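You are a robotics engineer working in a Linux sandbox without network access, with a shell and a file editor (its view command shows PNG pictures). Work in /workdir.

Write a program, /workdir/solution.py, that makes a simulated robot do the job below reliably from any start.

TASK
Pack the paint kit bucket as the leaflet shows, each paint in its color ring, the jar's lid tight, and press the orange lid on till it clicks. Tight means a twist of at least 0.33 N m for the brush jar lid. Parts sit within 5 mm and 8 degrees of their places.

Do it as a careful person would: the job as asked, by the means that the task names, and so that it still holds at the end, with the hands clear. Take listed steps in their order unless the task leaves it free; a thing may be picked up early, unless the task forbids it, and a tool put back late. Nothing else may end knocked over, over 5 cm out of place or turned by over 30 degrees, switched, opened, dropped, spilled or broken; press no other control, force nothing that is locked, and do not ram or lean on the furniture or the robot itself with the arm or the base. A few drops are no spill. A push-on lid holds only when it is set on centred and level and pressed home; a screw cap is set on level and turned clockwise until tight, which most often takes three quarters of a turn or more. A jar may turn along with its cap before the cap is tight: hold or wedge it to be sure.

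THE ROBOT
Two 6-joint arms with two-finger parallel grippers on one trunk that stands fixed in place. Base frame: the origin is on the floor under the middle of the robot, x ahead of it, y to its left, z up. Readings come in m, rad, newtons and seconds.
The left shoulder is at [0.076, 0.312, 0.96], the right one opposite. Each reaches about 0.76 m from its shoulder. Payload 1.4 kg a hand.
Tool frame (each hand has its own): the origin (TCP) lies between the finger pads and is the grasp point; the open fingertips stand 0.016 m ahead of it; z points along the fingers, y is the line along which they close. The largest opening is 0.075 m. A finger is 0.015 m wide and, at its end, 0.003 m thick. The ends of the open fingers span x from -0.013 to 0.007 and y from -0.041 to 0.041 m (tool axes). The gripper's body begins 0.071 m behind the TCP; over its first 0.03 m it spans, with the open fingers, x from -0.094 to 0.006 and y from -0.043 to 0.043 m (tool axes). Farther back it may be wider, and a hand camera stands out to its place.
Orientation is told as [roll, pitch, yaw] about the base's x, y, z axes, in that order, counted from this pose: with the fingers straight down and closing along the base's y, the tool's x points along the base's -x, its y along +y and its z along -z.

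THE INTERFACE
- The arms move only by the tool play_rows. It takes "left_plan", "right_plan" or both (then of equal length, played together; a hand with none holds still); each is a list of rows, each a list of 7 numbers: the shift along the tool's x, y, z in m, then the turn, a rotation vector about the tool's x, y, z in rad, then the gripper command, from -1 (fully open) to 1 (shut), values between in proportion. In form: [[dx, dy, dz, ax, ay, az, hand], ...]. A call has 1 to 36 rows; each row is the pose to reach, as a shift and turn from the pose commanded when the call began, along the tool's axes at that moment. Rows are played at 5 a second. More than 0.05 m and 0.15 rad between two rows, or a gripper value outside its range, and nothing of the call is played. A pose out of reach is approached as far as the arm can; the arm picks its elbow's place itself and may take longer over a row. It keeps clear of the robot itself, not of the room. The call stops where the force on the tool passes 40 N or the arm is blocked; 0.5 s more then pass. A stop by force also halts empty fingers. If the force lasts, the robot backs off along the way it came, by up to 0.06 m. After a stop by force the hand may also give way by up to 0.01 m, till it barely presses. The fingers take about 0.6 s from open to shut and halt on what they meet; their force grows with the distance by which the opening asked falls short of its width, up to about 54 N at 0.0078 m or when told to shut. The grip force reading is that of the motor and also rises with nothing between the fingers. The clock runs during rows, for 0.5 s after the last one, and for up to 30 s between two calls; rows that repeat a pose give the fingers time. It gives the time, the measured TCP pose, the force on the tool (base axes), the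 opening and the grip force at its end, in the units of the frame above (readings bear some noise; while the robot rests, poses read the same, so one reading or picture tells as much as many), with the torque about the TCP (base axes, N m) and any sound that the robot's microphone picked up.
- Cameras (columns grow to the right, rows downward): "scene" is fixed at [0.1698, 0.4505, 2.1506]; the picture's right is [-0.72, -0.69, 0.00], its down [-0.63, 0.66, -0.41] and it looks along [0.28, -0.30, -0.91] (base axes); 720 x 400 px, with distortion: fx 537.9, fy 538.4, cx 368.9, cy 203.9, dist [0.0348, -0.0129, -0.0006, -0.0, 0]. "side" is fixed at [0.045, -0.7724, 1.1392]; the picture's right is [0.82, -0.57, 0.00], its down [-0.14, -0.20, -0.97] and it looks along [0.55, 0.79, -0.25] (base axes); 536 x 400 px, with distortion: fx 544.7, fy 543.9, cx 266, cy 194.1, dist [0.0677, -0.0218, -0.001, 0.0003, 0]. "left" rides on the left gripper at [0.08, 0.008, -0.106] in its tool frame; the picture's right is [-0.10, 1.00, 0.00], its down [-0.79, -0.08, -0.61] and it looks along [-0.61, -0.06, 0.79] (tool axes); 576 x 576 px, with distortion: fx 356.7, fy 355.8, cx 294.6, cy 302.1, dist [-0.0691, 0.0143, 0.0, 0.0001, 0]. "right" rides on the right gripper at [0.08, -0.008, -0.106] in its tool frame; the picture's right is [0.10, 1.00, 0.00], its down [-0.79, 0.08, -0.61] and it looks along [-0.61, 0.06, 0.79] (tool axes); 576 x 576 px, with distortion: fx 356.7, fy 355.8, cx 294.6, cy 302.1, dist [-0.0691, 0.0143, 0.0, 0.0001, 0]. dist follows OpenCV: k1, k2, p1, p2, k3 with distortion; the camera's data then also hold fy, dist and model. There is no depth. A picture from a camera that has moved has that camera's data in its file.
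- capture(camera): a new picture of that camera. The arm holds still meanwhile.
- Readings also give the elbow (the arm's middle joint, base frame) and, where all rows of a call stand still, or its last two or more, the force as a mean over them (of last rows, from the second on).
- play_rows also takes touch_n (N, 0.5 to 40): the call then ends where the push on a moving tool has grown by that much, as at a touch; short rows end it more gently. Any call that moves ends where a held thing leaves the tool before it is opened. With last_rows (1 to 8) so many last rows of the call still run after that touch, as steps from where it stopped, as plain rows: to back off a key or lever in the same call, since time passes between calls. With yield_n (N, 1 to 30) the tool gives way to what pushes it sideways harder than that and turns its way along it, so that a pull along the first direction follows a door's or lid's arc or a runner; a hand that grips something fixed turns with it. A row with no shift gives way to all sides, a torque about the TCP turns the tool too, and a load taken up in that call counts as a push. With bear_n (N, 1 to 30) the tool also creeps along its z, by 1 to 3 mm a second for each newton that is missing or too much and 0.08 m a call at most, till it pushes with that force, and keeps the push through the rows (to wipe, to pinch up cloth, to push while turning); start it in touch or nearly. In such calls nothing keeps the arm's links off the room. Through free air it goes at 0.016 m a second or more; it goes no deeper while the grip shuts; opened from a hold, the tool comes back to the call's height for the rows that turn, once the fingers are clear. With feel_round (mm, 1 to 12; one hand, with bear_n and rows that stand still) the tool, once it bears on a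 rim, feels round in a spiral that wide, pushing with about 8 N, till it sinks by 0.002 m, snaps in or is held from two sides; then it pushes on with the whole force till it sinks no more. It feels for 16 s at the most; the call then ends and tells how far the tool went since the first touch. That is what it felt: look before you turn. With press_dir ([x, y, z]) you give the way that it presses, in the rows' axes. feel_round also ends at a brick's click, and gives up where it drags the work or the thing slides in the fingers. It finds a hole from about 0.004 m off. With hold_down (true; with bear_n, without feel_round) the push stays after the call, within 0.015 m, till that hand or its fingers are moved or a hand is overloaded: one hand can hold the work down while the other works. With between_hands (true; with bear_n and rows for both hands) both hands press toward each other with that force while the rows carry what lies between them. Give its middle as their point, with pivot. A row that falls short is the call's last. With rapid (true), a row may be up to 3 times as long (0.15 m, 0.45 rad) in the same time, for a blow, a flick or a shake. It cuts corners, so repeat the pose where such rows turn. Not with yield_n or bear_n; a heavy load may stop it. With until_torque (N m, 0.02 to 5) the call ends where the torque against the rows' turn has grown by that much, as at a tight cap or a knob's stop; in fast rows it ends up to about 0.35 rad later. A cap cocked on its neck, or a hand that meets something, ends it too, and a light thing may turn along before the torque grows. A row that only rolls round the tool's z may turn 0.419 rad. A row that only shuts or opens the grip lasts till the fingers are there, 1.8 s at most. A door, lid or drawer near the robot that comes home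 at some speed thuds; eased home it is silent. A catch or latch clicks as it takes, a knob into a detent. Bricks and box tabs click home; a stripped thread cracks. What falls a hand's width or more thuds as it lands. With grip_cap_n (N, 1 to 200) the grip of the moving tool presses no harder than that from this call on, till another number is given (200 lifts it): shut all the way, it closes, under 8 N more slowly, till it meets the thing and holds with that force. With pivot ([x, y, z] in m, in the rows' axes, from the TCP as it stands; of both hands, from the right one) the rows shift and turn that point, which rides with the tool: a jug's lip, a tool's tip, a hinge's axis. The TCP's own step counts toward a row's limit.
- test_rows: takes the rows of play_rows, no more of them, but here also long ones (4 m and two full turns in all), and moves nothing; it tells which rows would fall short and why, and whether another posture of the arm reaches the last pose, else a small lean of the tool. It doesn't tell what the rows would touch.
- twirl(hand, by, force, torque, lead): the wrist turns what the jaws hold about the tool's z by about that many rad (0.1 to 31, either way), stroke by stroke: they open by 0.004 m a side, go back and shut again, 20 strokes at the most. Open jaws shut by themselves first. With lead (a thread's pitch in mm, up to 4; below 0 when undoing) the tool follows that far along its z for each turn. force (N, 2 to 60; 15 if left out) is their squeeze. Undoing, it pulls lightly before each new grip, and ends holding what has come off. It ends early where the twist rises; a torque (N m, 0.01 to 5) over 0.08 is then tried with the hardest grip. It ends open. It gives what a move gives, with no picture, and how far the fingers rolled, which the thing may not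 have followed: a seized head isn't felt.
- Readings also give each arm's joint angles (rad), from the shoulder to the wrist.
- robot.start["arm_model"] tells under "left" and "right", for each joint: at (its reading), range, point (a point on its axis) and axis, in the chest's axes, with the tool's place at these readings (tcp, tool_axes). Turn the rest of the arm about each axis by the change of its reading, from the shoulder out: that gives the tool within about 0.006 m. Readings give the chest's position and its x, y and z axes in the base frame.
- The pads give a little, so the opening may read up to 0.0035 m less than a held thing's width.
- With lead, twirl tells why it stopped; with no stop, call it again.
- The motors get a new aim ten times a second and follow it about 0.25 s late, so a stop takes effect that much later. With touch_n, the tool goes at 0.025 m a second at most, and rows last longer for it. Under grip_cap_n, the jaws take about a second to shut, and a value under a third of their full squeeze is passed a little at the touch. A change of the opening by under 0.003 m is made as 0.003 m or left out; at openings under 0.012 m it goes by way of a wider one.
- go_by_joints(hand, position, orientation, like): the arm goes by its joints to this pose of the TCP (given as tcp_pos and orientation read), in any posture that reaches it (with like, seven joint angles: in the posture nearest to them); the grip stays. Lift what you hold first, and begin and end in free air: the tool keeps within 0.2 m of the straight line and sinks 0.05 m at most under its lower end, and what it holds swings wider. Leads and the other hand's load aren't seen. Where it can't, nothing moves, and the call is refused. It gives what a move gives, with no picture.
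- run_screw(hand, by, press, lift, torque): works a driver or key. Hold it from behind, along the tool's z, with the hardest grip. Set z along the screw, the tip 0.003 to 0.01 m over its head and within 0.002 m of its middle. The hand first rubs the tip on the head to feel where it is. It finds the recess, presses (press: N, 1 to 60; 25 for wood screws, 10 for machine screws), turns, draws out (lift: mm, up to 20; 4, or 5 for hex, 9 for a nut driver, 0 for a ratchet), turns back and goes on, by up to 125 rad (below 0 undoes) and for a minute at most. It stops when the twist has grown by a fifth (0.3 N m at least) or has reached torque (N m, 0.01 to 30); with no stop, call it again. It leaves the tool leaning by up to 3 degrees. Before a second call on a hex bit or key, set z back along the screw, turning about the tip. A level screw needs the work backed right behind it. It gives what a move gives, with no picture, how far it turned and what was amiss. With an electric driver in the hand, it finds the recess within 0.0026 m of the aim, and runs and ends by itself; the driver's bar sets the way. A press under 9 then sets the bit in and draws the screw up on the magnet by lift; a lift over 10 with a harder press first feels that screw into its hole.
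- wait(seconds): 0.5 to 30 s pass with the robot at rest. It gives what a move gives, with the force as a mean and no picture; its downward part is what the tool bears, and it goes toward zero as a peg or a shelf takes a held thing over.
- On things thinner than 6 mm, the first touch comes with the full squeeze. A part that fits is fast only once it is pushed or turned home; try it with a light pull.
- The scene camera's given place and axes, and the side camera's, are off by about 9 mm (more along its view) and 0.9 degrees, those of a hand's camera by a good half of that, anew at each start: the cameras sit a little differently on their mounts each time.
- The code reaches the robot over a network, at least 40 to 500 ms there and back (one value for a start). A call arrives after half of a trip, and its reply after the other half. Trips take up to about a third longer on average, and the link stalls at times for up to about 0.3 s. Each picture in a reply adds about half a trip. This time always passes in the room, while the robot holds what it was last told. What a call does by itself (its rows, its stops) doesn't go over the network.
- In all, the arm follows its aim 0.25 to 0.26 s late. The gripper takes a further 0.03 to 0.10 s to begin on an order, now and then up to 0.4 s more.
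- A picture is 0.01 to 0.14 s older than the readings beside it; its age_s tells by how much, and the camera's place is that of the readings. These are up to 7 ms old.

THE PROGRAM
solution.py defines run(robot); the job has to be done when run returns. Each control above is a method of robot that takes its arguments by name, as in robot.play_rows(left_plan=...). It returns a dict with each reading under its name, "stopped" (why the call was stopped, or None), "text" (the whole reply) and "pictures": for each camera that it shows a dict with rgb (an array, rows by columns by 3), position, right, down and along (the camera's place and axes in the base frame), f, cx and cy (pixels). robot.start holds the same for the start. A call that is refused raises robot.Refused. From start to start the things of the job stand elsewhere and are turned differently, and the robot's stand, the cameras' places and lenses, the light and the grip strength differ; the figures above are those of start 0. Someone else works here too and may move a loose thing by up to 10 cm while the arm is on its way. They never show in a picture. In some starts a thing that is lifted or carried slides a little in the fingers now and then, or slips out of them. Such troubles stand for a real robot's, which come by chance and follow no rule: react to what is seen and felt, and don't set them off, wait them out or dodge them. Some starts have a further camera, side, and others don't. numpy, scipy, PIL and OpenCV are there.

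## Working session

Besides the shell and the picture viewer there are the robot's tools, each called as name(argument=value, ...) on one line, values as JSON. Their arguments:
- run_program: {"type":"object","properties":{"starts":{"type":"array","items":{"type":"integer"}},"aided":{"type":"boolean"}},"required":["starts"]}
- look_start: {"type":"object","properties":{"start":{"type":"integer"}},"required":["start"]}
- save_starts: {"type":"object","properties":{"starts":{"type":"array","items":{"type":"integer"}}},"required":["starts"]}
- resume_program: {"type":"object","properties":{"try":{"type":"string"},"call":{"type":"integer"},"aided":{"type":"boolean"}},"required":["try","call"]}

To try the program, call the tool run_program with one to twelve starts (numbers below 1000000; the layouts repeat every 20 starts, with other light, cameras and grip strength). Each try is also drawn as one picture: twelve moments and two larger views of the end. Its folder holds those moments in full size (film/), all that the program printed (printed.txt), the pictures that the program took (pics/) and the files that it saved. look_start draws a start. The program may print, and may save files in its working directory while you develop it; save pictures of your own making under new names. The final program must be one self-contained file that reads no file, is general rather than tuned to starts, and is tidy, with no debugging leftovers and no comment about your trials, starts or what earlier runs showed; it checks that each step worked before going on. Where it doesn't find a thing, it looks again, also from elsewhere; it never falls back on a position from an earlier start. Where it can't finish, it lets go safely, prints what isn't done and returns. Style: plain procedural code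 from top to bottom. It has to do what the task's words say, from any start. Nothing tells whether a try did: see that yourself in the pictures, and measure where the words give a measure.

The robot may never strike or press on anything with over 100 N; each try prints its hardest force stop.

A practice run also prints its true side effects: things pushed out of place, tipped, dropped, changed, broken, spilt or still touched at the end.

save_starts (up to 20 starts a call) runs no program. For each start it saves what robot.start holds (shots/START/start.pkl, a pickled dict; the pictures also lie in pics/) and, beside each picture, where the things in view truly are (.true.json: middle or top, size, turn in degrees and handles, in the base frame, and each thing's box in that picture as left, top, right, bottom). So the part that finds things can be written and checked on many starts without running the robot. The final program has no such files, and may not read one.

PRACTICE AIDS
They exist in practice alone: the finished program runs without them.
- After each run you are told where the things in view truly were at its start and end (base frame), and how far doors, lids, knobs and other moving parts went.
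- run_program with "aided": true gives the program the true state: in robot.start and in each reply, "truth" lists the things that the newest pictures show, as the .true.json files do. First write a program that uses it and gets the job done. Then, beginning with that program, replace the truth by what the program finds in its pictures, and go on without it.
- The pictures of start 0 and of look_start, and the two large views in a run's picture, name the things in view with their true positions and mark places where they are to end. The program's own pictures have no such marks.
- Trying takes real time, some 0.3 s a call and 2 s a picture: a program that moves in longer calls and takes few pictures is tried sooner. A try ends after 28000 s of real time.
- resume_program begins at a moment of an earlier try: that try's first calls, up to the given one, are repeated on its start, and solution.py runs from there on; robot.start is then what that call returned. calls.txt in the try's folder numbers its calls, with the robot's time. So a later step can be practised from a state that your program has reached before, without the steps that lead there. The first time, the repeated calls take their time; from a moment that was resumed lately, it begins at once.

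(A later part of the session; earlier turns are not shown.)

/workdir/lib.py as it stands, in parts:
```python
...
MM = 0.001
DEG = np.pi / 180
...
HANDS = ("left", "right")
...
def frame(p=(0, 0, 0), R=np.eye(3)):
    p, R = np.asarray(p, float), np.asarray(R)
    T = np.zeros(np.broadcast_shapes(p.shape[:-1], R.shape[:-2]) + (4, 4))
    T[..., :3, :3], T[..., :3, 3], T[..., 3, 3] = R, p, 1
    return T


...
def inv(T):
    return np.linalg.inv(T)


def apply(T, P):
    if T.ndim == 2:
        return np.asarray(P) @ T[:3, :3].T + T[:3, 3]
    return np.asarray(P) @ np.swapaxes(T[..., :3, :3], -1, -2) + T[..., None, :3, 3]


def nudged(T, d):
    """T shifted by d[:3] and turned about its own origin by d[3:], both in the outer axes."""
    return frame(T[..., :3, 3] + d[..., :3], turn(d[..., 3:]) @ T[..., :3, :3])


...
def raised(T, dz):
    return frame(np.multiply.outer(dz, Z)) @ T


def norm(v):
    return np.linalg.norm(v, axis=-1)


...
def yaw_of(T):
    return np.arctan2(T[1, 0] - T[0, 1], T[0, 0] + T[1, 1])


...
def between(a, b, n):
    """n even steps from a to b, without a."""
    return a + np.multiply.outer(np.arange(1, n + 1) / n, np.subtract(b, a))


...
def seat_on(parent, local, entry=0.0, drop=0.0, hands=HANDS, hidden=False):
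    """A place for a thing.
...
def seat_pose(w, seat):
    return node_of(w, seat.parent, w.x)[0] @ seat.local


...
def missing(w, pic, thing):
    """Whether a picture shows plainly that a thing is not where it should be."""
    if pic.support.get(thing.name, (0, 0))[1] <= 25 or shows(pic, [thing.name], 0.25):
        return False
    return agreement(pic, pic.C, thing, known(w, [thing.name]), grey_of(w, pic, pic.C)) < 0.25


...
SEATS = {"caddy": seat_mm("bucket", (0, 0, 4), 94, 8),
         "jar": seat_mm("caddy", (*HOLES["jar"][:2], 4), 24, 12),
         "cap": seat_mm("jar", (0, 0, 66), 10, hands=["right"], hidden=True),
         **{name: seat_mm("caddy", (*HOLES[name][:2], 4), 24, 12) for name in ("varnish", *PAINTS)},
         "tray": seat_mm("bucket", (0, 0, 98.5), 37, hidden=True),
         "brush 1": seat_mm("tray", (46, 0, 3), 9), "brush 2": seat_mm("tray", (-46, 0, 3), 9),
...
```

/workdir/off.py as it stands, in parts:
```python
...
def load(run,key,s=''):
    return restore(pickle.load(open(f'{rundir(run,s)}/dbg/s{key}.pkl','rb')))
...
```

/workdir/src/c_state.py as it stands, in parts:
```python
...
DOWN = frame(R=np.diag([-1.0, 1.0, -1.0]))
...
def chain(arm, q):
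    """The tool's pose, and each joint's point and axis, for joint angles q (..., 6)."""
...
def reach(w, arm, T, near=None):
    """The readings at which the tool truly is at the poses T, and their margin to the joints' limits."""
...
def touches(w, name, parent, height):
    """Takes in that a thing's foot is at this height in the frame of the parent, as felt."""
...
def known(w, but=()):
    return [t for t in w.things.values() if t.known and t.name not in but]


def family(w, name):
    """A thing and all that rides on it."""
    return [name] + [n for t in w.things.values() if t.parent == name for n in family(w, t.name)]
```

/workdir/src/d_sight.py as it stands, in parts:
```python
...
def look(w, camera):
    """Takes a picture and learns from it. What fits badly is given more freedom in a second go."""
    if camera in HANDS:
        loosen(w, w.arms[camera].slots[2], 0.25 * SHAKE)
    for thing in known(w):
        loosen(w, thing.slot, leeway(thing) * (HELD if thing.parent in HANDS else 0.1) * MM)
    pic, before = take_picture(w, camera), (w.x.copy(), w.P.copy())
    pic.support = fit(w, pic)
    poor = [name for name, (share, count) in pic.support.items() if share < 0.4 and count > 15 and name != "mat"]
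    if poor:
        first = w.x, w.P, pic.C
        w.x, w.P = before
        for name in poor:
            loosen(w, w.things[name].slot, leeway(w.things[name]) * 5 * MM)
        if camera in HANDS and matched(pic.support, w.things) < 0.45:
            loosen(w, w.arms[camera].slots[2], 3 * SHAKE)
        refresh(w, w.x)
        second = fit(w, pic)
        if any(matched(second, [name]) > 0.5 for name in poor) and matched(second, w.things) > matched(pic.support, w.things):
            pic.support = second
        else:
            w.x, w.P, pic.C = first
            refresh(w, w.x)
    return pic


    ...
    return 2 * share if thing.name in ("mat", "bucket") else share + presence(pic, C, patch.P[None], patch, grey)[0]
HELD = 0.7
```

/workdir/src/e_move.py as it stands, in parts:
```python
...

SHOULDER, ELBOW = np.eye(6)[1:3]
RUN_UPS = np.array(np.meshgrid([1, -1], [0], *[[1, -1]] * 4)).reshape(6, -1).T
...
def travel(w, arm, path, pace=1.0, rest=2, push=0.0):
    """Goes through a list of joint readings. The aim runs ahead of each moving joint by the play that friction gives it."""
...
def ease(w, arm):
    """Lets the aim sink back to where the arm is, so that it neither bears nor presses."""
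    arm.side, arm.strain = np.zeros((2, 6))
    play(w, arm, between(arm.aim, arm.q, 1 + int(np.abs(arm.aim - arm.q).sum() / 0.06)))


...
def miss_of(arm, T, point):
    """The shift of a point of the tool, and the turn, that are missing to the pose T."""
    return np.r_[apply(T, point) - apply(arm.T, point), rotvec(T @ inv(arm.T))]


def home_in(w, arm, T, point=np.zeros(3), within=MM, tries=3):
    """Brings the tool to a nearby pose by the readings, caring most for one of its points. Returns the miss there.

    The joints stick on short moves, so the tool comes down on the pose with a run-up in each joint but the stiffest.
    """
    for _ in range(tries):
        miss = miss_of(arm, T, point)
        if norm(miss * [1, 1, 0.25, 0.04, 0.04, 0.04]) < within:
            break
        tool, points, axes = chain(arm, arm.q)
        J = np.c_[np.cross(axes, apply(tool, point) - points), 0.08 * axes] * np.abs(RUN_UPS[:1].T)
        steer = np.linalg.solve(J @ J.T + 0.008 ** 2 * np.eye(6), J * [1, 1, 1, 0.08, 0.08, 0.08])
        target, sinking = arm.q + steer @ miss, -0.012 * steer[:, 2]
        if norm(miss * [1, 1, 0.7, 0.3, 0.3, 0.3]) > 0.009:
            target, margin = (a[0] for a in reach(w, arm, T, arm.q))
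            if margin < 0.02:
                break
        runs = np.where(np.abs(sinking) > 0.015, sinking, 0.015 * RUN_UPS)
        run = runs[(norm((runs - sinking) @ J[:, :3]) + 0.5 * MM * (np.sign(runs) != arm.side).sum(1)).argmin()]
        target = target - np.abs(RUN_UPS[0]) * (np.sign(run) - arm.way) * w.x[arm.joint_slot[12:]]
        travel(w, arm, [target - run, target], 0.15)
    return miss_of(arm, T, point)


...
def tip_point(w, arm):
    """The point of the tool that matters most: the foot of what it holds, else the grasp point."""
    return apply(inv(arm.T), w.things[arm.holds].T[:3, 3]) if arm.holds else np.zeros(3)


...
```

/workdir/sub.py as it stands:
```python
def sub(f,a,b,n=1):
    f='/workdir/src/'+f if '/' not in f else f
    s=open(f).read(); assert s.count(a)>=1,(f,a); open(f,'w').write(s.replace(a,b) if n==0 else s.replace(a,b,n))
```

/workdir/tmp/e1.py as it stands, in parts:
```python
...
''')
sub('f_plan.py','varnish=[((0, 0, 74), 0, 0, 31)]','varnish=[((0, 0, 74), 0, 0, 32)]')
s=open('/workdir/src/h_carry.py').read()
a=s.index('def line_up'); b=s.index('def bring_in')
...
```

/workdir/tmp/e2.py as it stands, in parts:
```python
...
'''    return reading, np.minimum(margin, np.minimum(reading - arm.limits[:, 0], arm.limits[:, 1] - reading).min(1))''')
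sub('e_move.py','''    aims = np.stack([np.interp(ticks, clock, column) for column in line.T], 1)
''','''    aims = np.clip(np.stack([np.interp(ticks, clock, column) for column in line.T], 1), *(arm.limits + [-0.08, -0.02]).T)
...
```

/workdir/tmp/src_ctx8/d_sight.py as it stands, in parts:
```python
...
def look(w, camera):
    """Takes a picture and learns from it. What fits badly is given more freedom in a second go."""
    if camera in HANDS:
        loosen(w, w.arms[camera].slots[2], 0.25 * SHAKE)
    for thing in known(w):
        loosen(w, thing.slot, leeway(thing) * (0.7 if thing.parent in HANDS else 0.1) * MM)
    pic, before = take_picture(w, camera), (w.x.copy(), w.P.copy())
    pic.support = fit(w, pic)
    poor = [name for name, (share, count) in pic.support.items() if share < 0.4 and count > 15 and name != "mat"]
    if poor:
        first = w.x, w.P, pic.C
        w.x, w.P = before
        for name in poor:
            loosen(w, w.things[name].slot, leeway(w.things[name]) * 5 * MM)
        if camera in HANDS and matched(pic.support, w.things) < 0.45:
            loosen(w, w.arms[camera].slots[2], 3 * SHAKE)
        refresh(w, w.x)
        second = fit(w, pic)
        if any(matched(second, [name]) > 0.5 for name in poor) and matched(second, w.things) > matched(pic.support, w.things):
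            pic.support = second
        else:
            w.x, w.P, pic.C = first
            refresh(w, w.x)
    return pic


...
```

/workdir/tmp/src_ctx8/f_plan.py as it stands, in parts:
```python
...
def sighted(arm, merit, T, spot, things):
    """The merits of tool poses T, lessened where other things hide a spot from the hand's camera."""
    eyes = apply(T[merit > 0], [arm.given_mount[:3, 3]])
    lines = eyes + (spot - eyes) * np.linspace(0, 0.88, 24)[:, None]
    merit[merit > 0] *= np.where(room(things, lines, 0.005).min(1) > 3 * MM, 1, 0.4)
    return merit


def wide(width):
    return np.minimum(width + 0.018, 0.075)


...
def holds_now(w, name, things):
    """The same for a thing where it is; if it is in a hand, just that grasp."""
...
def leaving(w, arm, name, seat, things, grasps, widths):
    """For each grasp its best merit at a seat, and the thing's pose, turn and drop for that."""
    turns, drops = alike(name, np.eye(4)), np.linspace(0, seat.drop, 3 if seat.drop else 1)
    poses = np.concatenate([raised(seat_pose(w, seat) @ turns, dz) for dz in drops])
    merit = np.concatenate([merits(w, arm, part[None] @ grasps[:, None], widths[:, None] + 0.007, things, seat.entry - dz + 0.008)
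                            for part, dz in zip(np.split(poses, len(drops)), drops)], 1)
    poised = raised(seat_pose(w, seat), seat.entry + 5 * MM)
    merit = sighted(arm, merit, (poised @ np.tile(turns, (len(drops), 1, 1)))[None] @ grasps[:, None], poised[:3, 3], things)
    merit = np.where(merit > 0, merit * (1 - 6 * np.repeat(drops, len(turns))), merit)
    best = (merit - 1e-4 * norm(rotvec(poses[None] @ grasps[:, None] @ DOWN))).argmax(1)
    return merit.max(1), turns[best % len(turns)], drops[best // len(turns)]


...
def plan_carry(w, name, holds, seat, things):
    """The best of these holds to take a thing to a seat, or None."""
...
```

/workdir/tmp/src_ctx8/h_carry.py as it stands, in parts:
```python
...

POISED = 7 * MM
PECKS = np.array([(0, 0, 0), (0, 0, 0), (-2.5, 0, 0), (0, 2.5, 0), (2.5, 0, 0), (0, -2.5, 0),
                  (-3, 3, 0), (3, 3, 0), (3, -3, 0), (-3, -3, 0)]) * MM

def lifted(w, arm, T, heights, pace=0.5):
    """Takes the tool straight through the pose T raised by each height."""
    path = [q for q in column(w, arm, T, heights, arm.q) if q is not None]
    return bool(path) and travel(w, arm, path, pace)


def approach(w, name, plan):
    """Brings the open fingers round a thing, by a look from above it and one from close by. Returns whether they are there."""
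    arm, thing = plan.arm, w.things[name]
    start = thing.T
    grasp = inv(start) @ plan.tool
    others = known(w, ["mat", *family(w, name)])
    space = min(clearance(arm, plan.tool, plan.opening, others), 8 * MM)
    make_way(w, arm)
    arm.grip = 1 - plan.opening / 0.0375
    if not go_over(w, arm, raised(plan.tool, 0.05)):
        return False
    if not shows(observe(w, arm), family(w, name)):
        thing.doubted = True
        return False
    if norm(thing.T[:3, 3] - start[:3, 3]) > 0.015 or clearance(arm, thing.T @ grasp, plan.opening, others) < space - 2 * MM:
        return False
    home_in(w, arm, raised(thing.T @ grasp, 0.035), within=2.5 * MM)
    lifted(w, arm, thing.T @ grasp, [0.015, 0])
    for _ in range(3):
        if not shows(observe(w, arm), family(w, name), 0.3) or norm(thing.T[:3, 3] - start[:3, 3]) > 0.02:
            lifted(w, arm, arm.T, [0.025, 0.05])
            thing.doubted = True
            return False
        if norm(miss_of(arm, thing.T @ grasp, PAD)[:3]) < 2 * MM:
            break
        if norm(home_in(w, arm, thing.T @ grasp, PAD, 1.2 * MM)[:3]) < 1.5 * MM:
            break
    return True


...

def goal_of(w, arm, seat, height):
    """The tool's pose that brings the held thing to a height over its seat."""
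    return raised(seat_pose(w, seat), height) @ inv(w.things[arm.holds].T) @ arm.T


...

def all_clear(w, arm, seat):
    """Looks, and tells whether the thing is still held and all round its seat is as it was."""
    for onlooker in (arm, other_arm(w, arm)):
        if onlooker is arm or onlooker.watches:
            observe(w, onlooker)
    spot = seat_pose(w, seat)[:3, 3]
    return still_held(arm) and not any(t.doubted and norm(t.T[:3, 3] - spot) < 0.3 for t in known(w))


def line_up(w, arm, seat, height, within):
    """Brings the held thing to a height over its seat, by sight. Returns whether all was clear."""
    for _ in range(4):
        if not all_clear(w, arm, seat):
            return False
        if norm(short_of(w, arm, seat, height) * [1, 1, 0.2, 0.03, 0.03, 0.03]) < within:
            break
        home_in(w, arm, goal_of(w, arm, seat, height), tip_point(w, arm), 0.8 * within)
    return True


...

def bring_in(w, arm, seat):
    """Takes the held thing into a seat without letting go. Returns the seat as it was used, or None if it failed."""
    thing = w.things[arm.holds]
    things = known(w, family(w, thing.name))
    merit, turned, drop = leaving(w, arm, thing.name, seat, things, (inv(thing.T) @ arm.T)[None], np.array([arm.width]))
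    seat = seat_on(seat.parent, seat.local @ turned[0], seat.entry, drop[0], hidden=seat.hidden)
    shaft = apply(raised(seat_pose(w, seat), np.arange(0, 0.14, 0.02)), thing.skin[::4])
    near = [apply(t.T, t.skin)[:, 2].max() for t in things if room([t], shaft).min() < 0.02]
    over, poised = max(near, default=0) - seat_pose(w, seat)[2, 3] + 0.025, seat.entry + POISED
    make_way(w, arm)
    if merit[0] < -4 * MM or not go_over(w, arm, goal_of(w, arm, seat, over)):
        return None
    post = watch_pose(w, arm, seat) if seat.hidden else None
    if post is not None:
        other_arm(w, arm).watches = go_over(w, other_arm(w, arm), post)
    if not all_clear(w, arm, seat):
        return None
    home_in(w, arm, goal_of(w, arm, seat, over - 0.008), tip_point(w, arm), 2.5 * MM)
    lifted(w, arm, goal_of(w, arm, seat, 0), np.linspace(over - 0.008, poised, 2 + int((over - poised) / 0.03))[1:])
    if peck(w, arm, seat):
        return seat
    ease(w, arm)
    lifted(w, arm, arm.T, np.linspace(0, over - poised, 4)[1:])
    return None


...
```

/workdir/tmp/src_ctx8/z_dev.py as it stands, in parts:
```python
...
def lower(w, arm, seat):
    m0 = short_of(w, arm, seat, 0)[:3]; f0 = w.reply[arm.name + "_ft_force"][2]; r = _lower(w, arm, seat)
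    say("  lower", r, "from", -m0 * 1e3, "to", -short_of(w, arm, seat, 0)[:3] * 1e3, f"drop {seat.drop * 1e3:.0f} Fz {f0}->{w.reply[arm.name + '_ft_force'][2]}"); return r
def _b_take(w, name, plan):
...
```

```bash
cd /workdir && awk '/STEP 24/,/STEP 25/' runs/040_start17/dbg/log.txt | grep -v look | cut -c1-190 | head -60; awk '/STEP 16/,/screw_on/' runs/040_start16/dbg/log.txt | cut -c1-190 | head -90
```

```text
[583] == STEP 24 pack tray real 1461
[583] take tray at [ 680.6 -299.     0.1] right merit 5.2 lean 37 bearing -1
[596]   shut 55.4
[596] take -> True
[596] set tray w 55.4 on bucket [459.5 -28.7  99.1]
[606]   lower False from [ 0.5 -1.  44.4] to [ 5.5 -1.  35.5] drop 0 Fz 0.6->2.7
[615]   lower False from [-0.5  0.1 42.1] to [-0.4  0.2 35. ] drop 0 Fz -0.8->6.9
[625]   lower False from [-2.2  0.6 42.3] to [-1.4  1.6 36.3] drop 0 Fz -1.0->7.5
[633]   lower False from [-1.1  2.5 44.7] to [ 1.8  5.4 33.8] drop 0 Fz -0.9->5.5
[649]   lower False from [ 2.9 -0.5 43. ] to [ 6.6  1.2 36.5] drop 0 Fz 0.7->2.7
[659]   lower False from [ 0.1 -3.5 41.1] to [ 0.4 -3.3 35.4] drop 0 Fz -0.5->4.3
[667]   lower False from [-3.5  3.6 44.7] to [-2.8  4.  35.4] drop 0 Fz -0.5->10.6
[676]   lower False from [ 2.6  3.5 43.5] to [ 6.7  7.2 36.7] drop 0 Fz 0.6->2.8
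[691]   lower False from [ 3.2 -2.2 43.3] to [10.2  1.  35. ] drop 0 Fz -0.8->3.6
[703]   lower False from [-2.9 -3.4 44.5] to [-1.9 -2.4 36.3] drop 0 Fz -1.4->9.9
[707] set_down -> False
[707] set tray w 55.4 on bucket [462.5 -25.4  99.3]
[728]   lower False from [-0.8  0.3 42.2] to [ 2.5  3.2 36.1] drop 0 Fz 0.0->0.9
[741]   lower True from [-0.7  0.7 43.2] to [ 1.4 -0.3  0.8] drop 0 Fz -0.7->3.4
[745] set_down -> True
[745] == STEP 25 pack brush 1 real 1859
[225] == STEP 16 pack cap real 690
[225] take cap at [ 577. -426.    0.] right merit 4.1 lean 0 bearing -120
[229]   look 57 r all 0.80 low: | cap 0.91/55 err [-5.2 -0.5 -0.3] tilt 0.0/0
[232]   look 58 r all 0.86 low: | cap 0.90/58 err [-5.2 -0.7 -0.6] tilt 0.0/0
[235]   shut 43.7
[235] take -> True
[235] set cap w 43.7 on jar [429.8 -93.2  73.7]
[240]   look 59 r all 0.78 low: | cap 0.75/40 err [-0.1 -0.3  1. ] rel tilt 0.6/0
[241]   look 60 l all 0.81 low: | cap 1.00/18 err [-0.1 -0.3  0.8] rel tilt 0.6/0
[243]   look 61 r all 0.74 low: | cap 0.56/36 err [ 0.5 -0.5  0. ] rel tilt 0.8/1
[244]   look 62 l all 0.80 low: | cap 0.94/18 err [ 0.1 -0.8 -0.2] rel tilt 1.0/1
[245]   lower False from [-0.3 -0.6 16.8] to [2.3 0.5 9.1] drop 0 Fz 2.0->9.4
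[248]   look 63 r all 0.77 low: | cap 0.59/41 err [ 0.5 -0.6  0.7] rel tilt 0.6/0
[249]   look 64 l all 0.79 low: | cap 0.68/19 err [ 0.3 -0.6  0.3] rel tilt 0.8/0
[253]   look 65 r all 0.73 low: | cap 0.61/31 err [ 0.4 -0.7  1. ] rel tilt 0.9/1
[254]   look 66 l all 0.81 low: | cap 0.76/17 err [ 0.3 -0.7  0.7] rel tilt 1.0/1
[258]   look 67 r all 0.75 low: | cap 0.71/28 err [ 0.5 -0.1  1.4] rel tilt 0.7/1
[259]   look 68 l all 0.79 low: | cap 0.67/18 err [ 0.3 -0.1  1. ] rel tilt 0.9/1
[263]   look 69 r all 0.75 low: | cap 0.63/30 err [ 0.9 -0.8  0.9] rel tilt 0.6/1
[264]   look 70 l all 0.81 low: | cap 0.74/19 err [ 0.8 -0.7  0.2] rel tilt 0.8/1
[267]   lower False from [ 0.2  0.4 16.3] to [-1.2 -1.   8.7] drop 0 Fz 0.0->8.5
[270]   look 71 r all 0.74 low: | cap 0.68/28 err [-1.1 -1.1  1.3] rel tilt 0.9/1
[271]   look 72 l all 0.80 low: | cap 0.84/19 err [-1.  -0.9  0.3] rel tilt 0.8/1
[275]   look 73 r all 0.76 low: | cap 0.58/31 err [-0.6 -1.5  0.4] rel tilt 1.1/2
[276]   look 74 l all 0.80 low: | cap 0.44/18 err [-0.3 -1.4  0.2] rel tilt 1.0/2
[277]   lower False from [-1.5  0.  17.2] to [-1.1 -1.2  9.5] drop 0 Fz 0.6->10.4
[280]   look 75 r all 0.78 low: | cap 0.67/39 err [-0.8 -1.   0.5] rel tilt 0.3/1
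[281]   look 76 l all 0.81 low: | cap 0.79/19 err [-0.7 -1.7 -0. ] rel tilt 0.5/1
[285]   look 77 r all 0.73 low: | cap 0.62/32 err [-0.8 -1.2  0.5] rel tilt 0.6/2
[286]   look 78 l all 0.80 low: | cap 0.89/19 err [-0.4 -0.7 -0.7] rel tilt 0.6/2
[290]   look 79 r all 0.76 low: | cap 0.77/30 err [ 0.4 -0.7  0.5] rel tilt 1.7/2
[291]   look 80 l all 0.82 low: | cap 0.94/18 err [ 0.6 -1.6  0.4] rel tilt 1.6/2
[295]   look 81 r all 0.74 low: | cap 0.65/37 err [-0.1 -1.3  0.5] rel tilt 0.7/1
[296]   look 82 l all 0.81 low: | cap 0.67/18 err [-0.  -1.2  0.5] rel tilt 0.6/1
[299]   lower False from [-0.1  1.  15.8] to [ 1.6 -1.5  9.4] drop 0 Fz -0.1->7.0
[302]   look 83 r all 0.76 low: | cap 0.66/29 err [ 0.3 -1.4  0.4] rel tilt 1.0/1
[303]   look 84 l all 0.80 low: | cap 0.56/18 err [ 0.4 -1.3  0.5] rel tilt 1.0/1
[307]   look 85 r all 0.74 low: | cap 0.54/41 err [ 0.1 -1.1  1. ] rel tilt 2.0/2
[308]   look 86 l all 0.80 low: | cap 0.59/17 err [ 0.3 -0.8  0.5] rel tilt 1.9/2
[312]   look 87 r all 0.76 low: | cap 0.82/22 err [-0.1 -1.6  0.4] rel tilt 1.9/2
[313]   look 88 l all 0.81 low: | cap 0.67/18 err [ 0.1 -1.4  0.1] rel tilt 2.0/2
[317]   look 89 r all 0.77 low: | cap 0.55/40 err [-0.1 -0.8  0.8] rel tilt 2.3/2
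[318]   look 90 l all 0.80 low: | cap 0.61/18 err [-0.2 -0.8  0.8] rel tilt 2.3/2
[322]   lower False from [ 1.4 -0.9 17. ] to [4.3 0.9 9. ] drop 0 Fz 0.2->9.9
[325]   look 91 r all 0.78 low: | cap 0.57/35 err [0.4 0.2 1.3] rel tilt 2.9/2
[326]   look 92 l all 0.80 low: | cap 0.59/17 err [-0.5 -0.3  0.8] rel tilt 2.9/2
[328]   look 93 r all 0.78 low: | cap 0.73/30 err [ 0.3 -1.   0.8] rel tilt 2.5/2
[329]   look 94 l all 0.81 low: | cap 0.94/16 err [ 0.4 -1.5  0.7] rel tilt 2.7/2
[330]   lower False from [-0.3 -0.7 16.7] to [ 1.5 -1.2  9.7] drop 0 Fz 0.3->11.3
[333]   look 95 r all 0.80 low: | cap 0.66/32 err [-0.4 -1.4  0.8] rel tilt 3.2/2
[334]   look 96 l all 0.79 low: | cap 0.78/18 err [-0.4 -1.5  0.7] rel tilt 2.9/2
[338]   look 97 r all 0.76 low: | cap 0.75/28 err [-1.1 -1.2  1.8] rel tilt 3.3/3
[339]   look 98 l all 0.81 low: | cap 0.79/19 err [-0.7 -1.1  1.3] rel tilt 3.4/3
[343]   look 99 r all 0.75 low: | cap 0.78/32 err [-0.5 -2.2  1.4] rel tilt 4.1/4
[344]   look 100 l all 0.82 low: | cap 0.82/17 err [-0.  -2.1  1.3] rel tilt 4.1/4
[347]   look 101 r all 0.77 low: | cap 0.80/30 err [-0.2 -2.2  1.1] rel tilt 4.2/4
[348]   look 102 l all 0.82 low: | cap 0.94/17 err [ 0.  -2.2  1. ] rel tilt 4.2/4
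[349]   lower False from [-0.7  1.3 18.1] to [-1.7 -0.5 10.2] drop 0 Fz -0.3->8.2
[352]   look 103 r all 0.75 low: | cap 0.82/28 err [ 0.1 -1.9  1.1] rel tilt 3.5/3
[353]   look 104 l all 0.83 low: | cap 0.79/19 err [ 0.3 -1.9  1.1] rel tilt 3.5/3
[357]   look 105 r all 0.77 low: | cap 0.76/29 err [-0.5 -2.7  0.9] rel tilt 4.9/4
[358]   look 106 l all 0.80 low: | cap 0.81/16 err [-0.5 -2.9  0.7] rel tilt 4.9/4
[362]   look 107 r all 0.77 low: | cap 0.69/32 err [-0.1 -3.2  0.8] rel tilt 5.1/4
[363]   look 108 l all 0.81 low: | cap 0.75/16 err [-0.3 -3.4  0.9] rel tilt 5.0/4
[364]   lower False from [ 2.1  1.3 17. ] to [ 1.5 -0.8 10.6] drop 0 Fz 0.2->9.1
[367]   look 109 r all 0.77 low: | cap 0.59/34 err [ 0.1 -1.2  1.5] rel tilt 4.4/3
[368]   look 110 l all 0.80 low: | cap 0.88/16 err [ 0.2 -1.2  1.4] rel tilt 4.4/3
[372]   look 111 r all 0.76 low: | cap 0.60/30 err [ 0.1 -1.5  0.8] rel tilt 3.7/3
[373]   look 112 l all 0.81 low: | cap 0.75/16 err [ 0.2 -1.4  1.6] rel tilt 3.8/3
[375]   look 113 r all 0.77 low: | cap 0.66/29 err [ 0.3 -1.6  1.3] rel tilt 3.9/3
[376]   look 114 l all 0.81 low: | cap 0.88/17 err [ 0.2 -1.7  1.2] rel tilt 3.8/3
[377]   lower False from [ 1.3 -2.3 17.3] to [ 1.2 -0.8  9.3] drop 0 Fz 0.8->6.6
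[380]   look 115 r all 0.77 low: | cap 0.70/30 err [ 0.4 -2.   1.1] rel tilt 4.0/3
[381]   look 116 l all 0.80 low: | cap 0.72/18 err [ 0.4 -2.1  0.9] rel tilt 3.9/3
[385]   look 117 r all 0.77 low: | cap 0.86/29 err [ 0.3 -1.8  2. ] rel tilt 4.3/4
[386]   look 118 l all 0.81 low: | cap 0.89/19 err [ 0.5 -1.5  1.3] rel tilt 4.2/4
[387]   lower False from [-1.5 -0.8 18.4] to [-1.4 -1.7  9.8] drop 0 Fz 0.0->9.2
[391] set_down -> False
[391] set cap w 43.7 on jar [429.9 -91.8  73.2]
[397]   look 119 r all 0.74 low: | cap 0.72/40 err [ 0.7 -2.3  0.1] rel tilt 3.4/3
[398]   look 120 l all 0.78 low: | cap 1.00/15 err [ 0.6 -2.4  0.5] rel tilt 3.3/3
[400]   look 121 r all 0.76 low: | cap 0.70/30 err [ 0.2 -1.5  0.4] rel tilt 2.0/3
[401]   look 122 l all 0.78 low: | cap 0.93/15 err [ 0.  -1.7  0.4] rel tilt 1.9/3
[404]   look 123 r all 0.70 low: | cap 1.00/13 err [ 0.3 -1.   0.7] rel tilt 1.5/2
[404]   lower True from [-0.1  0.1 17.5] to [ 0.3 -1.2  1.8] drop 0 Fz 0.8->4.9
[408]   look 124 r all 0.77 low: | cap 0.67/42 err [ 0.  -0.7  0.1] rel tilt 2.8/0
[408] set_down -> True
[413]   look 125 r all 0.75 low: | cap 0.57/42 err [ 0.1 -0.8  0.2] rel tilt 2.7/0
[416]   look 126 r all 0.71 low: | cap 0.60/45 err [ 0.4 -0.5  0. ] rel tilt 1.5/0
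[421]   shut 43.7
```

```bash
cd /workdir && cat off.py sub.py r; for f in tmp/t3.py tmp/t6.py; do echo "## $f"; cat $f; done; ls -t tmp/*.py | head -20
```

```text
import sys,glob,subprocess,os
parts=[open(f).read() for f in sorted(glob.glob('/workdir/src/[a-y]_*.py'))]+[open('/workdir/src/z_dev.py').read()]
open('/workdir/devlib.py','w').write('\n\n'.join(parts)); sys.path.insert(0,'/workdir')
from devlib import *
import devlib
def rundir(run,s=''): return sorted(glob.glob(f'/workdir/runs/{run:03d}_start{s}*'))[0]
def load(run,key,s=''):
    return restore(pickle.load(open(f'{rundir(run,s)}/dbg/s{key}.pkl','rb')))
def loadpic(run,n,s=''):
    S=pickle.load(open(f'{rundir(run,s)}/dbg/p{n:03d}.pkl','rb')); S['P']=S['P'].astype(float); w=restore(S); D.truth=S['truth']
    p=dict(S['picture']); p['rgb']=cv2.imdecode(p['rgb'],1); return w,prepare(w,S['camera'],p)
def save(ims,cols=3):
    h=max(i.shape[0] for i in ims); w=max(i.shape[1] for i in ims); ims=[np.pad(i,((0,h-i.shape[0]),(0,w-i.shape[1]),(0,0))) for i in ims]
    cols=min(cols,len(ims)); ims+=[ims[0]*0]*(-len(ims)%cols)
    cv2.imwrite('/workdir/tmp/a.png',np.vstack([np.hstack(ims[i:i+cols]) for i in range(0,len(ims),cols)])[...,::-1])
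def sub(f,a,b,n=1):
    f='/workdir/src/'+f if '/' not in f else f
    s=open(f).read(); assert s.count(a)>=1,(f,a); open(f,'w').write(s.replace(a,b) if n==0 else s.replace(a,b,n))
#!/bin/bash
cd /workdir; python - < "$1" "${@:2}"
## tmp/t3.py
# plans for each packing step from saved states
from off import *
import sys
for st in ('5','10','8'):
  o=''
  for i,name in enumerate(SEATS,14):
    try: w=load(36,i,st)
    except Exception: break
    things=known(w,family(w,name)); p=plan_carry(w,name,holds_now(w,name,things),SEATS[name],things)
    if not p: o+=f'{name}:None '; continue
    g=inv(w.things[name].T)@p.tool; m,t,d=leaving(w,p.arm,name,SEATS[name],things,g[None],np.array([p.width])); T=seat_pose(w,SEATS[name])@t[0]@g
    o+=f'{name}:{p.arm.name[0].upper()}{np.arccos(-T[2,2])/DEG*np.sign(-T[2,0]):.0f}/{yaw_of(T@DOWN)/DEG:.0f} m{m[0]:.1f} d{d[0]*1e3:.0f}, '
  print(st,o)
## tmp/t6.py
from off import *
import sys
def table(st,step,name):
  w=load(40,step,st); things=known(w,[name]); seat=SEATS[name]; P=seat_pose(w,seat); print(st,name,P[:3,3]*1e3); arm=w.arms['left']
  B=np.arange(-150,91,15); print('    ',' '.join(f'{b:8d}' for b in B))
  for lean in (-30,-20,-10,0,8,15,22,30,37,45):
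    T=np.array([pointing(apply(P,[0,0,0.074+0.012]),b*DEG,lean*DEG)@frame(-PAD) for b in B]); wd=0.039 if name=='varnish' else 0.033
    m=merits(w,arm,T,wd,things,0.02); s=sighted(arm,m.copy(),raised(T,0.017),raised(P,0.029)[:3,3],things); q=reach(w,arm,raised(T,0.02))[0]
    if (m>0).any(): print(f'{lean:4d}',' '.join(f'{x:.1f}{"*" if y==x else " "}{e:.2f}' if x>0 else '    .   ' for x,y,e in zip(m,s,q[:,2])))
table('11',21,'purple'); table('13',21,'purple'); table('18',22,'blue'); table('13',17,'varnish')
tmp/q6.py
tmp/x_desc.py
tmp/q5.py
tmp/q4.py
tmp/x_id.py
tmp/q3.py
tmp/q2.py
tmp/q1.py
tmp/t7.py
tmp/t6.py
tmp/t5.py
tmp/t4.py
tmp/t3.py
tmp/t2.py
tmp/t1.py
tmp/p4.py
tmp/e2.py
tmp/x4.py
tmp/x3.py
tmp/e1.py
```

```bash
cd /workdir && ./r tmp/t6.py
```

```text
11 purple [489.6 -53.2   7.8]
         -150     -135     -120     -105      -90      -75      -60      -45      -30      -15        0       15       30       45       60       75       90
  22     .        .        .        .        .        .    1.3*0.54 1.5*0.60 1.5 0.57     .        .        .        .        .        .        .        .   
  30     .        .        .        .        .        .    1.4*1.02 1.9 1.06     .        .        .        .        .        .        .        .        .   
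  37     .        .        .        .        .        .        .    1.5 1.32     .        .        .        .        .        .        .        .        .   
  45     .        .        .        .        .        .        .        .        .        .    1.0 1.29     .        .        .        .        .        .   
13 purple [496.6 -56.6   7.6]
         -150     -135     -120     -105      -90      -75      -60      -45      -30      -15        0       15       30       45       60       75       90
  22     .        .        .        .        .        .        .    1.2*0.53     .        .        .        .        .        .        .        .        .   
  30     .        .        .        .        .        .        .    1.9 1.03     .        .        .        .        .        .        .        .        .   
  37     .        .        .        .        .        .        .    2.1 1.29     .        .        .        .        .        .        .        .        .   
  45     .        .        .        .        .        .        .        .        .        .    1.1 1.26     .        .        .        .        .        .   
18 blue [497.7  -9.7   7.7]
         -150     -135     -120     -105      -90      -75      -60      -45      -30      -15        0       15       30       45       60       75       90
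 -10 2.0*0.60     .        .        .        .        .        .        .        .        .        .        .        .        .        .        .        .   
  22     .        .        .        .    1.0*0.50 1.8*0.72 1.6*0.83 1.5*0.88 1.7*0.88 1.9 0.84 2.2 0.74 1.6 0.56     .        .        .        .        .   
  30     .        .        .        .    1.3 0.85 2.0 1.05 1.9 1.16     .        .        .        .        .        .        .        .        .        .   
  37     .        .        .        .        .    2.1 1.25 2.0 1.38     .        .        .        .        .        .        .        .        .        .   
  45     .        .        .        .        .    1.9 1.44 2.0 1.59     .        .        .    1.0 1.48     .        .        .        .        .        .   
13 varnish [ 495.3 -101.6    8.1]
         -150     -135     -120     -105      -90      -75      -60      -45      -30      -15        0       15       30       45       60       75       90
  30     .        .        .        .        .        .    1.7*0.62 1.8 0.69     .        .        .        .        .        .        .        .        .   
  37     .        .        .        .        .    1.8*0.86 1.8*1.01 2.0 1.06     .        .        .        .        .        .        .        .        .   
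  45     .        .        .        .        .    1.9*1.15 1.9 1.29     .        .        .        .        .        .        .        .        .        .   
```

```bash
cd /workdir && cp -r src tmp/src_ctx9 && cat > tmp/ed.py <<'EOF'
from sub import sub
sub('d_sight.py', '(HELD if thing.parent in HANDS else 0.1)', '(0.7 if thing.parent in HANDS else 0.1)')
sub('d_sight.py', '\nHELD = 0.7', '')
sub('e_move.py', 'SHOULDER, ELBOW = np.eye(6)[1:3]', 'SHOULDER = np.eye(6)[1]')
sub('e_move.py', '''def home_in(w, arm, T, point=np.zeros(3), within=MM, tries=3):''', '''def off_line(miss, slant):
    """How bad a miss is for a tool that is going to come down along a slant."""
    return norm((miss - miss[2] * slant * [1, 1, 0, 1, 1, 1]) * [1, 1, 0.22, 0.035, 0.035, 0.035])


def home_in(w, arm, T, point=np.zeros(3), within=MM, slant=0):''')
sub('e_move.py', '''    for _ in range(tries):
        miss = miss_of(arm, T, point)
        if norm(miss * [1, 1, 0.25, 0.04, 0.04, 0.04]) < within:''', '''    for _ in range(3):
        miss = miss_of(arm, T, point)
        if off_line(miss, slant) < within:''')
sub('e_move.py', 'miss[2] * slant * [1, 1, 0, 1, 1, 1]', 'miss[2] * np.multiply(slant, [1, 1, 0, 1, 1, 1])')
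sub('h_carry.py', '''POISED = 7 * MM
PECKS = np.array([(0, 0, 0), (0, 0, 0), (-2.5, 0, 0), (0, 2.5, 0), (2.5, 0, 0), (0, -2.5, 0),
                  (-3, 3, 0), (3, 3, 0), (3, -3, 0), (-3, -3, 0)]) * MM''', '''POISED = 9 * MM
PECKS = np.array([(0, 0, 0), (0, 0, 0), (-2, 0, 0), (0, 2, 0), (2, 0, 0), (0, -2, 0),
                  (-2, 2, 0), (2, 2, 0), (2, -2, 0), (-2, -2, 0)]) * MM''')
s=open('/workdir/src/h_carry.py').read()
a=s.index('def goal_of'); b=s.index('def all_clear')
s=s[:a]+'''def dip_of(w, arm):
    """How the held thing moves, per unit of height, when the shoulder alone turns. That is the arm's steadiest motion."""
    tool, points, axes = chain(arm, arm.q)
    twist = np.r_[np.cross(axes[1], apply(tool, tip_point(w, arm)) - points[1]), axes[1]]
    return twist / twist[2]


def goal_of(w, arm, seat, height, back=0.0):
    """The tool's pose that brings the held thing to a height over its seat, or so far back from there along the dip."""
    return nudged(raised(seat_pose(w, seat), height), back * dip_of(w, arm)) @ inv(w.things[arm.holds].T) @ arm.T


def poised_at(w, arm, seat):
    return goal_of(w, arm, seat, seat.entry - MM, POISED)


def short_of(w, arm, seat):
    return miss_of(arm, goal_of(w, arm, seat, 0), tip_point(w, arm))


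def height_over(w, arm, seat):
    return -short_of(w, arm, seat)[2]


'''+s[b:]
a=s.index('def line_up'); b=s.index('def bring_in')
s=s[:a]+'''def line_up(w, arm, seat, within):
    """Poises the held thing over its seat, by sight. Returns how far off it is, or None if not all is clear."""
    for _ in range(4):
        if not all_clear(w, arm, seat):
            return None
        off = off_line(miss_of(arm, poised_at(w, arm, seat), tip_point(w, arm)), dip_of(w, arm))
        if off < within:
            break
        off = off_line(home_in(w, arm, poised_at(w, arm, seat), tip_point(w, arm), 0.8 * within, dip_of(w, arm)), dip_of(w, arm))
    return off


def sink_to(w, arm, seat, height, pace):
    """Lowers the held thing straight to a height over its seat. Returns how much is missing."""
    for _ in range(2):
        left = height_over(w, arm, seat) - height
        if left > 2 * MM:
            lifted(w, arm, arm.T, -between(0, min(left + 2 * MM, 0.06), 1 + int(left / 0.02)), pace)
    return height_over(w, arm, seat) - height


def lower(w, arm, seat):
    """Lowers the held thing, feeling first whether it goes into its seat. Returns whether it did."""
    depth = height_over(w, arm, seat) - max(seat.entry - 8 * MM, -2 * MM)
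    travel(w, arm, [arm.q + SHOULDER * depth * norm(dip_of(w, arm)[3:])], 0.06)
    if seat.entry:
        inside = max(seat.entry - 0.014, seat.drop)
        if height_over(w, arm, seat) > seat.entry - 4 * MM or sink_to(w, arm, seat, inside, 0.06) > 5 * MM:
            return False
        look(w, arm.name)
        if height_over(w, arm, seat) > inside + 5 * MM or norm(short_of(w, arm, seat)[:2]) > 6 * MM:
            return False
    return sink_to(w, arm, seat, seat.drop, 0.3 if seat.entry else 0.15) < 0.012


def peck(w, arm, seat):
    """Tries the held thing on its seat, then round it, learning from each touch. Returns whether it went in."""
    within = 1.2 * MM if seat.entry else 3.5 * MM
    for aside in PECKS:
        aim = seat_on(seat.parent, frame(aside * (0.7 if arm.holds == "cap" else 1)) @ seat.local, seat.entry)
        off = line_up(w, arm, aim, within)
        if off is None:
            break
        if off > 2 * within:
            continue
        if lower(w, arm, seat):
            return True
        ease(w, arm)
        if abs(height_over(w, arm, seat) - seat.entry) < 5 * MM:
            touches(w, arm.holds, seat.parent, seat.local[2, 3] + seat.entry)
        lifted(w, arm, arm.T, [seat.entry + POISED - height_over(w, arm, seat)])
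    return False


'''+s[b:]
open('/workdir/src/h_carry.py','w').write(s)
sub('z_dev.py','m0 = short_of(w, arm, seat, 0)[:3]; f0','m0 = miss_of(arm, poised_at(w, arm, seat), tip_point(w, arm)); m0 = (m0 - m0[2] * dip_of(w, arm) * [1, 1, 0, 1, 1, 1])[:3]; f0')
sub('z_dev.py','-short_of(w, arm, seat, 0)[:3] * 1e3, f"drop','-short_of(w, arm, seat)[:3] * 1e3, f"q2 {arm.q[2]:.2f} drop')
EOF
./r tmp/ed.py; grep -n "tries\|short_of" src/*.py
```

```text
src/h_carry.py:95:def short_of(w, arm, seat):
src/h_carry.py:100:    return -short_of(w, arm, seat)[2]
src/h_carry.py:142:        if height_over(w, arm, seat) > inside + 5 * MM or norm(short_of(w, arm, seat)[:2]) > 6 * MM:
src/z_dev.py:89:    say("  lower", r, "from", -m0 * 1e3, "to", -short_of(w, arm, seat)[:3] * 1e3, f"q2 {arm.q[2]:.2f} drop {seat.drop * 1e3:.0f} Fz {f0}->{w.reply[arm.name + '_ft_force'][2]}"); return r
```

```bash
cd /workdir && cat > tmp/ed.py <<'EOF'
from sub import sub
sub('h_carry.py','''    over, poised = max(near, default=0) - seat_pose(w, seat)[2, 3] + 0.025, seat.entry + POISED
''','''    over = max(near, default=0) - seat_pose(w, seat)[2, 3] + 0.025
    descent = over - 0.008 - seat.entry - POISED
''')
sub('h_carry.py','''    home_in(w, arm, goal_of(w, arm, seat, over - 0.008), tip_point(w, arm), 2.5 * MM)
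    lifted(w, arm, goal_of(w, arm, seat, 0), np.linspace(over - 0.008, poised, 2 + int((over - poised) / 0.03))[1:])
''','''    home_in(w, arm, raised(poised_at(w, arm, seat), descent), tip_point(w, arm), 2.5 * MM)
    lifted(w, arm, poised_at(w, arm, seat), between(descent, 0, 1 + int(abs(descent) / 0.03)))
''')
sub('h_carry.py','''    lifted(w, arm, arm.T, np.linspace(0, over - poised, 4)[1:])''','''    lifted(w, arm, arm.T, between(0, descent + 0.008, 3))''')
sub('f_plan.py','''def wide(width):''','''def steady(w, arm, merit, T):
    """The merits of tool poses T, lessened where the elbow is nearly straight, which makes the tool wander."""
    if (merit > 0).any():
        merit[merit > 0] *= np.interp(reach(w, arm, T[merit > 0])[0][:, 2], [0.55, 1.0], [0.25, 1])
    return merit


def wide(width):''')
sub('f_plan.py','''    merit = sighted(arm, merit, (poised @ np.tile(turns, (len(drops), 1, 1)))[None] @ grasps[:, None], poised[:3, 3], things)
''','''    tools = (poised @ np.tile(turns, (len(drops), 1, 1)))[None] @ grasps[:, None]
    merit = sighted(arm, steady(w, arm, merit, tools) if seat.entry else merit, tools, poised[:3, 3], things)
''')
EOF
./r tmp/ed.py
cat > tmp/t3.py <<'EOF'
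# plans for each packing step from saved states
from off import *
import sys
for st in ('11','13','15','17','18'):
  o=''
  for i,name in enumerate(SEATS,14):
    try: w=load(40,i,st)
    except Exception: break
    things=known(w,family(w,name)); p=plan_carry(w,name,holds_now(w,name,things),SEATS[name],things)
    if not p: o+=f'{name}:None '; continue
    g=inv(w.things[name].T)@p.tool; m,t,d=leaving(w,p.arm,name,SEATS[name],things,g[None],np.array([p.width])); T=seat_pose(w,SEATS[name])@t[0]@g
    q=reach(w,p.arm,raised(T,SEATS[name].entry+0.005))[0][0]; q0=reach(w,p.arm,p.tool)[0][0]
    o+=f'{name}:{p.arm.name[0].upper()}{np.arccos(-T[2,2])/DEG*np.sign(-T[2,0]):.0f}/{yaw_of(T@DOWN)/DEG:.0f} m{m[0]:.1f} d{d[0]*1e3:.0f} e{q0[2]:.2f}>{q[2]:.2f}, '
  print(st,o,'\n')
EOF
./r tmp/t3.py
```

```text
11 caddy:R30/89 m2.3 d0 e1.36>1.13, jar:L37/-106 m1.6 d6 e1.77>0.99, cap:R1/44 m1.1 d0 e0.68>1.16, varnish:L37/-63 m1.8 d6 e1.95>1.04, yellow:L22/-108 m1.8 d12 e1.92>0.99, orange:L22/-108 m1.8 d12 e1.55>1.22, red:L15/72 m0.7 d12 e1.82>1.21, purple:L30/-49 m0.7 d12 e2.14>1.06, blue:L21/-34 m1.4 d12 e1.89>0.92, green:L22/12 m1.6 d12 e1.59>1.02, tray:R30/-3 m2.3 d0 e0.65>1.34, brush 1:R22/87 m0.7 d0 e2.02>0.80, brush 2:R8/86 m1.1 d0 e1.66>1.18, dauber 1:R30/-3 m2.2 d0 e2.31>1.02, dauber 2:R30/-3 m2.2 d0 e0.78>1.66, lid:None  

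13 caddy:R30/91 m2.3 d0 e1.25>1.13, jar:L37/-104 m1.7 d12 e1.77>1.03, cap:R-10/76 m0.7 d0 e0.75>0.96, varnish:L37/-60 m1.8 d6 e1.95>1.00, yellow:L22/-105 m1.8 d12 e1.93>0.98, orange:L-0/45 m1.8 d12 e0.91>0.98, red:L-0/-90 m0.6 d12 e1.46>1.08, purple:L30/-45 m0.7 d12 e2.15>1.04, blue:L22/-30 m1.5 d12 e1.89>0.97, green:L22/16 m1.5 d12 e1.61>1.07, tray:R37/0 m2.3 d0 e0.81>1.54, brush 1:R-10/-89 m0.7 d0 e1.94>0.88, brush 2:R0/91 m1.1 d0 e1.35>1.01, dauber 1:R30/1 m2.2 d0 e2.25>1.11, dauber 2:R22/1 m2.2 d0 e0.98>1.44, lid:None  

15 caddy:R30/90 m2.3 d0 e1.23>1.18, jar:L37/-105 m1.7 d12 e1.85>1.02, cap:R-10/61 m0.9 d0 e0.68>0.91, varnish:L37/-59 m1.8 d6 e1.90>1.00, yellow:L-20/61 m1.8 d12 e1.34>0.99, orange:L-0/46 m1.8 d12 e0.95>1.00, red:L0/1 m0.7 d12 e1.38>0.99, purple:L30/-44 m0.7 d12 e2.12>1.06, blue:L22/-29 m1.5 d12 e1.86>0.97, green:L22/17 m1.7 d12 e1.56>1.07, tray:R37/2 m2.3 d0 e0.84>1.56, brush 1:R22/90 m0.4 d0 e1.92>0.63, brush 2:L22/-90 m1.1 d0 e1.82>1.14, dauber 1:L-20/-149 m2.3 d0 e1.23>1.30, dauber 2:R8/1 m2.3 d0 e1.83>1.01, lid:None  

17 caddy:R30/89 m2.3 d0 e1.32>1.26, jar:L37/-106 m1.9 d12 e1.72>1.00, cap:R-10/59 m1.4 d0 e0.78>1.02, varnish:L37/-60 m1.7 d6 e1.87>1.01, yellow:L22/-105 m1.7 d12 e1.84>0.96, orange:L22/-105 m1.8 d12 e1.45>1.21, red:L0/-90 m0.6 d12 e1.36>1.05, purple:L30/-45 m0.7 d12 e2.10>1.04, blue:L22/-30 m1.4 d12 e1.83>0.95, green:L22/15 m1.5 d12 e1.52>1.01, tray:R37/0 m2.3 d0 e0.97>1.58, brush 1:R22/88 m0.7 d0 e1.97>0.79, brush 2:R8/88 m1.1 d0 e1.99>1.20, dauber 1:L-10/-137 m2.2 d0 e1.31>0.98, dauber 2:R8/-1 m2.3 d0 e1.93>1.08, lid:None  

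18 caddy:R30/90 m2.3 d0 e1.28>1.21, jar:L37/-105 m1.6 d12 e1.86>0.95, cap:R-10/60 m1.2 d0 e0.66>0.97, varnish:L37/-60 m1.6 d6 e1.89>0.94, yellow:L22/-105 m1.5 d12 e1.87>0.90, orange:L22/-105 m1.8 d12 e1.50>1.17, red:L-0/-90 m0.6 d12 e1.38>1.00, purple:L30/-45 m0.7 d12 e2.12>1.00, blue:L22/-30 m1.3 d12 e1.86>0.90,  
```

```bash
cd /workdir && for s in 14 16 19; do awk '/STEP 24/,/set tray/' runs/040_start$s/dbg/log.txt | cut -c1-170; echo; done
```

```text
[642] == STEP 24 pack tray real 1588
[642] take tray at [ 677.9 -289.5    0.1] right merit 5.2 lean 37 bearing 1
[646]   look 154 r all 0.92 low: | tray 0.93/332 err [ 4.6  7.9 -6.4] tilt 0.0/0
[650]   look 155 r all 0.91 low: | tray 0.91/277 err [ 4.6  7.9 -6.5] tilt 0.0/0
[654]   look 156 r all 0.91 low: | tray 0.91/274 err [ 3.7  9.  -6.5] tilt 0.0/0
[659]   shut 0.0
[661] take -> False
[661] take tray at [ 683.5 -288.1    0.1] right merit 5.2 lean 37 bearing 2
[663]   look 157 r all 0.90 low: | tray 0.90/395 err [ 4.3  8.  -6.7] tilt 0.0/0
[663] take -> False
[663] take tray at [ 702.1 -310.2    0. ] right merit 4.8 lean 45 bearing 5
[665]   look 158 r all 0.96 low: | tray 0.97/289 err [ 3.9  8.2 -6.7] tilt 0.0/0
[669]   look 159 r all 0.87 low: | tray 0.87/277 err [ 3.8  8.2 -6.7] tilt 0.0/0
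[673]   look 160 r all 0.71 low: | tray 0.71/262 err [-1.3  8.4 -6.7] tilt 0.0/0
[678]   shut 55.4
[678] take -> True
[678] set tray w 55.4 on bucket [454.1 -34.7  98.8]

[749] == STEP 24 pack tray real 1802
[749] take tray at [ 673.9 -295.9    0. ] right merit 5.2 lean 37 bearing -0
[753]   look 200 r all 0.54 low: | tray 0.53/376 err [ -1.7 -33.   -4.5] tilt 0.0/0
[753] take -> False
[753] take tray at [ 692.3 -282.6    0.1] right merit 5.2 lean 37 bearing -1
[755]   look 201 r all 0.52 low: | tray 0.51/285 err [ -0.5 -29.4  -4.6] tilt 0.0/0
[758]   look 202 r all 0.07 low:tray0.1/241 | tray 0.07/241 err [-19.5 -31.5  -4.6] tilt 0.0/0
[759] take -> False
[759] hunt tray
[761]   look 203 r all 0.58 low: | tray 0.57/328 err [ -5.8 -26.6  -4.8] tilt 0.0/0
[762]   look 204 r all 0.62 low: | tray 0.58/328 err [ -4.9 -27.   -4.9] tilt 0.0/0
[762] hunt -> None
[762] take tray at [ 709.  -274.5   -0.1] right merit 4.8 lean 45 bearing -2
[764]   look 205 r all 0.55 low: | tray 0.54/307 err [ -3.6 -26.8  -4.9] tilt 0.0/0
[767]   look 206 r all 0.43 low: | tray 0.44/255 err [ -4.9 -27.6  -5.1] tilt 0.0/0
[771]   look 207 r all 0.88 low: | tray 0.88/283 err [-3.  -9.3 -5.1] tilt 0.0/0
[772] take -> False
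[772] hunt tray
[774]   look 208 r all 0.48 low:tray0.3/288 | tray 0.27/288 err [50.6 -2.6 -5. ] tilt 0.0/0
[774] locate -> ['tray']
[775]   look 209 r all 0.94 low: | tray 0.98/362 err [ 1.1  0.6 -4.5] tilt 0.0/0
[775] hunt -> None
[775] take tray at [ 665.5 -249.8    0. ] right merit 5.5 lean 30 bearing 0
[777]   look 210 r all 0.91 low: | tray 0.91/343 err [ 1.   0.6 -4.6] tilt 0.0/0
[782]   look 211 r all 0.94 low: | tray 0.94/321 err [ 0.9  0.5 -4.6] tilt 0.0/0
[786]   look 212 r all 0.89 low: | tray 0.90/272 err [-0.4  0.4 -4.6] tilt 0.0/0
[787]   look 213 r all 0.89 low: | tray 0.89/272 err [-0.2  0.4 -4.6] tilt 0.0/0
[789]   shut 0.0
[791] take -> False
[791] take tray at [ 677.2 -250.     0. ] right merit 5.2 lean 37 bearing -0
[793]   look 214 r all 0.92 low: | tray 0.92/326 err [-0.8  1.2 -4.5] tilt 0.0/0
[796]   look 215 r all 0.87 low: | tray 0.88/286 err [-0.7  1.1 -4.5] tilt 0.0/0
[800]   look 216 r all 0.91 low: | tray 0.91/278 err [-1.8  0.2 -4.6] tilt 0.0/0
[803]   shut 55.2
[803] take -> True
[803] set tray w 55.2 on bucket [460.2 -20.6  98.9]

[557] == STEP 24 pack tray real 1441
[557] take tray at [ 693.2 -286.4   -0. ] right merit 4.8 lean 45 bearing 1
[561]   look 131 r all 0.04 low:tray0.0/277 | tray 0.04/277 err [ -0.  -38.9  -8.1] tilt 0.0/0
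[561] take -> False
[561] hunt tray
[563]   look 132 r all 0.51 low:dauber 20.2/39 | tray 0.51/328 err [ 15.5 -15.7  -8.2] tilt 0.0/0
[564]   look 133 r all 0.59 low: | tray 0.55/329 err [ 18.  -14.   -8.3] tilt 0.1/0
[564] hunt -> None
[564] take tray at [ 711.2 -261.6    0. ] right merit 4.8 lean 45 bearing 1
[566]   look 134 r all 0.46 low: | tray 0.43/251 err [ 19.1 -14.4  -8.7] tilt 0.1/0
[570]   look 135 r all 0.96 low: | tray 0.96/250 err [19.5  5.4 -8.8] tilt 0.0/0
[571] take -> False
[571] hunt tray
[573]   look 136 r all 0.93 low: | tray 0.97/342 err [19.3 12.1 -8.6] tilt 0.1/0
[574]   look 137 r all 0.93 low: | tray 0.97/341 err [19.2 12.2 -8.6] tilt 0.1/0
[574] hunt -> None
[574] take tray at [ 708.7 -234.9    0.2] right merit 4.8 lean 45 bearing 2
[576]   look 138 r all 0.86 low: | tray 0.85/245 err [19.5 12.2 -8.7] tilt 0.1/0
[580]   look 139 r all 0.84 low: | tray 0.84/259 err [19.6 12.1 -8.9] tilt 0.1/0
[584]   shut 55.5
[584] take -> True
[584] set tray w 55.5 on bucket [454.1 -35.6  98.8]
```

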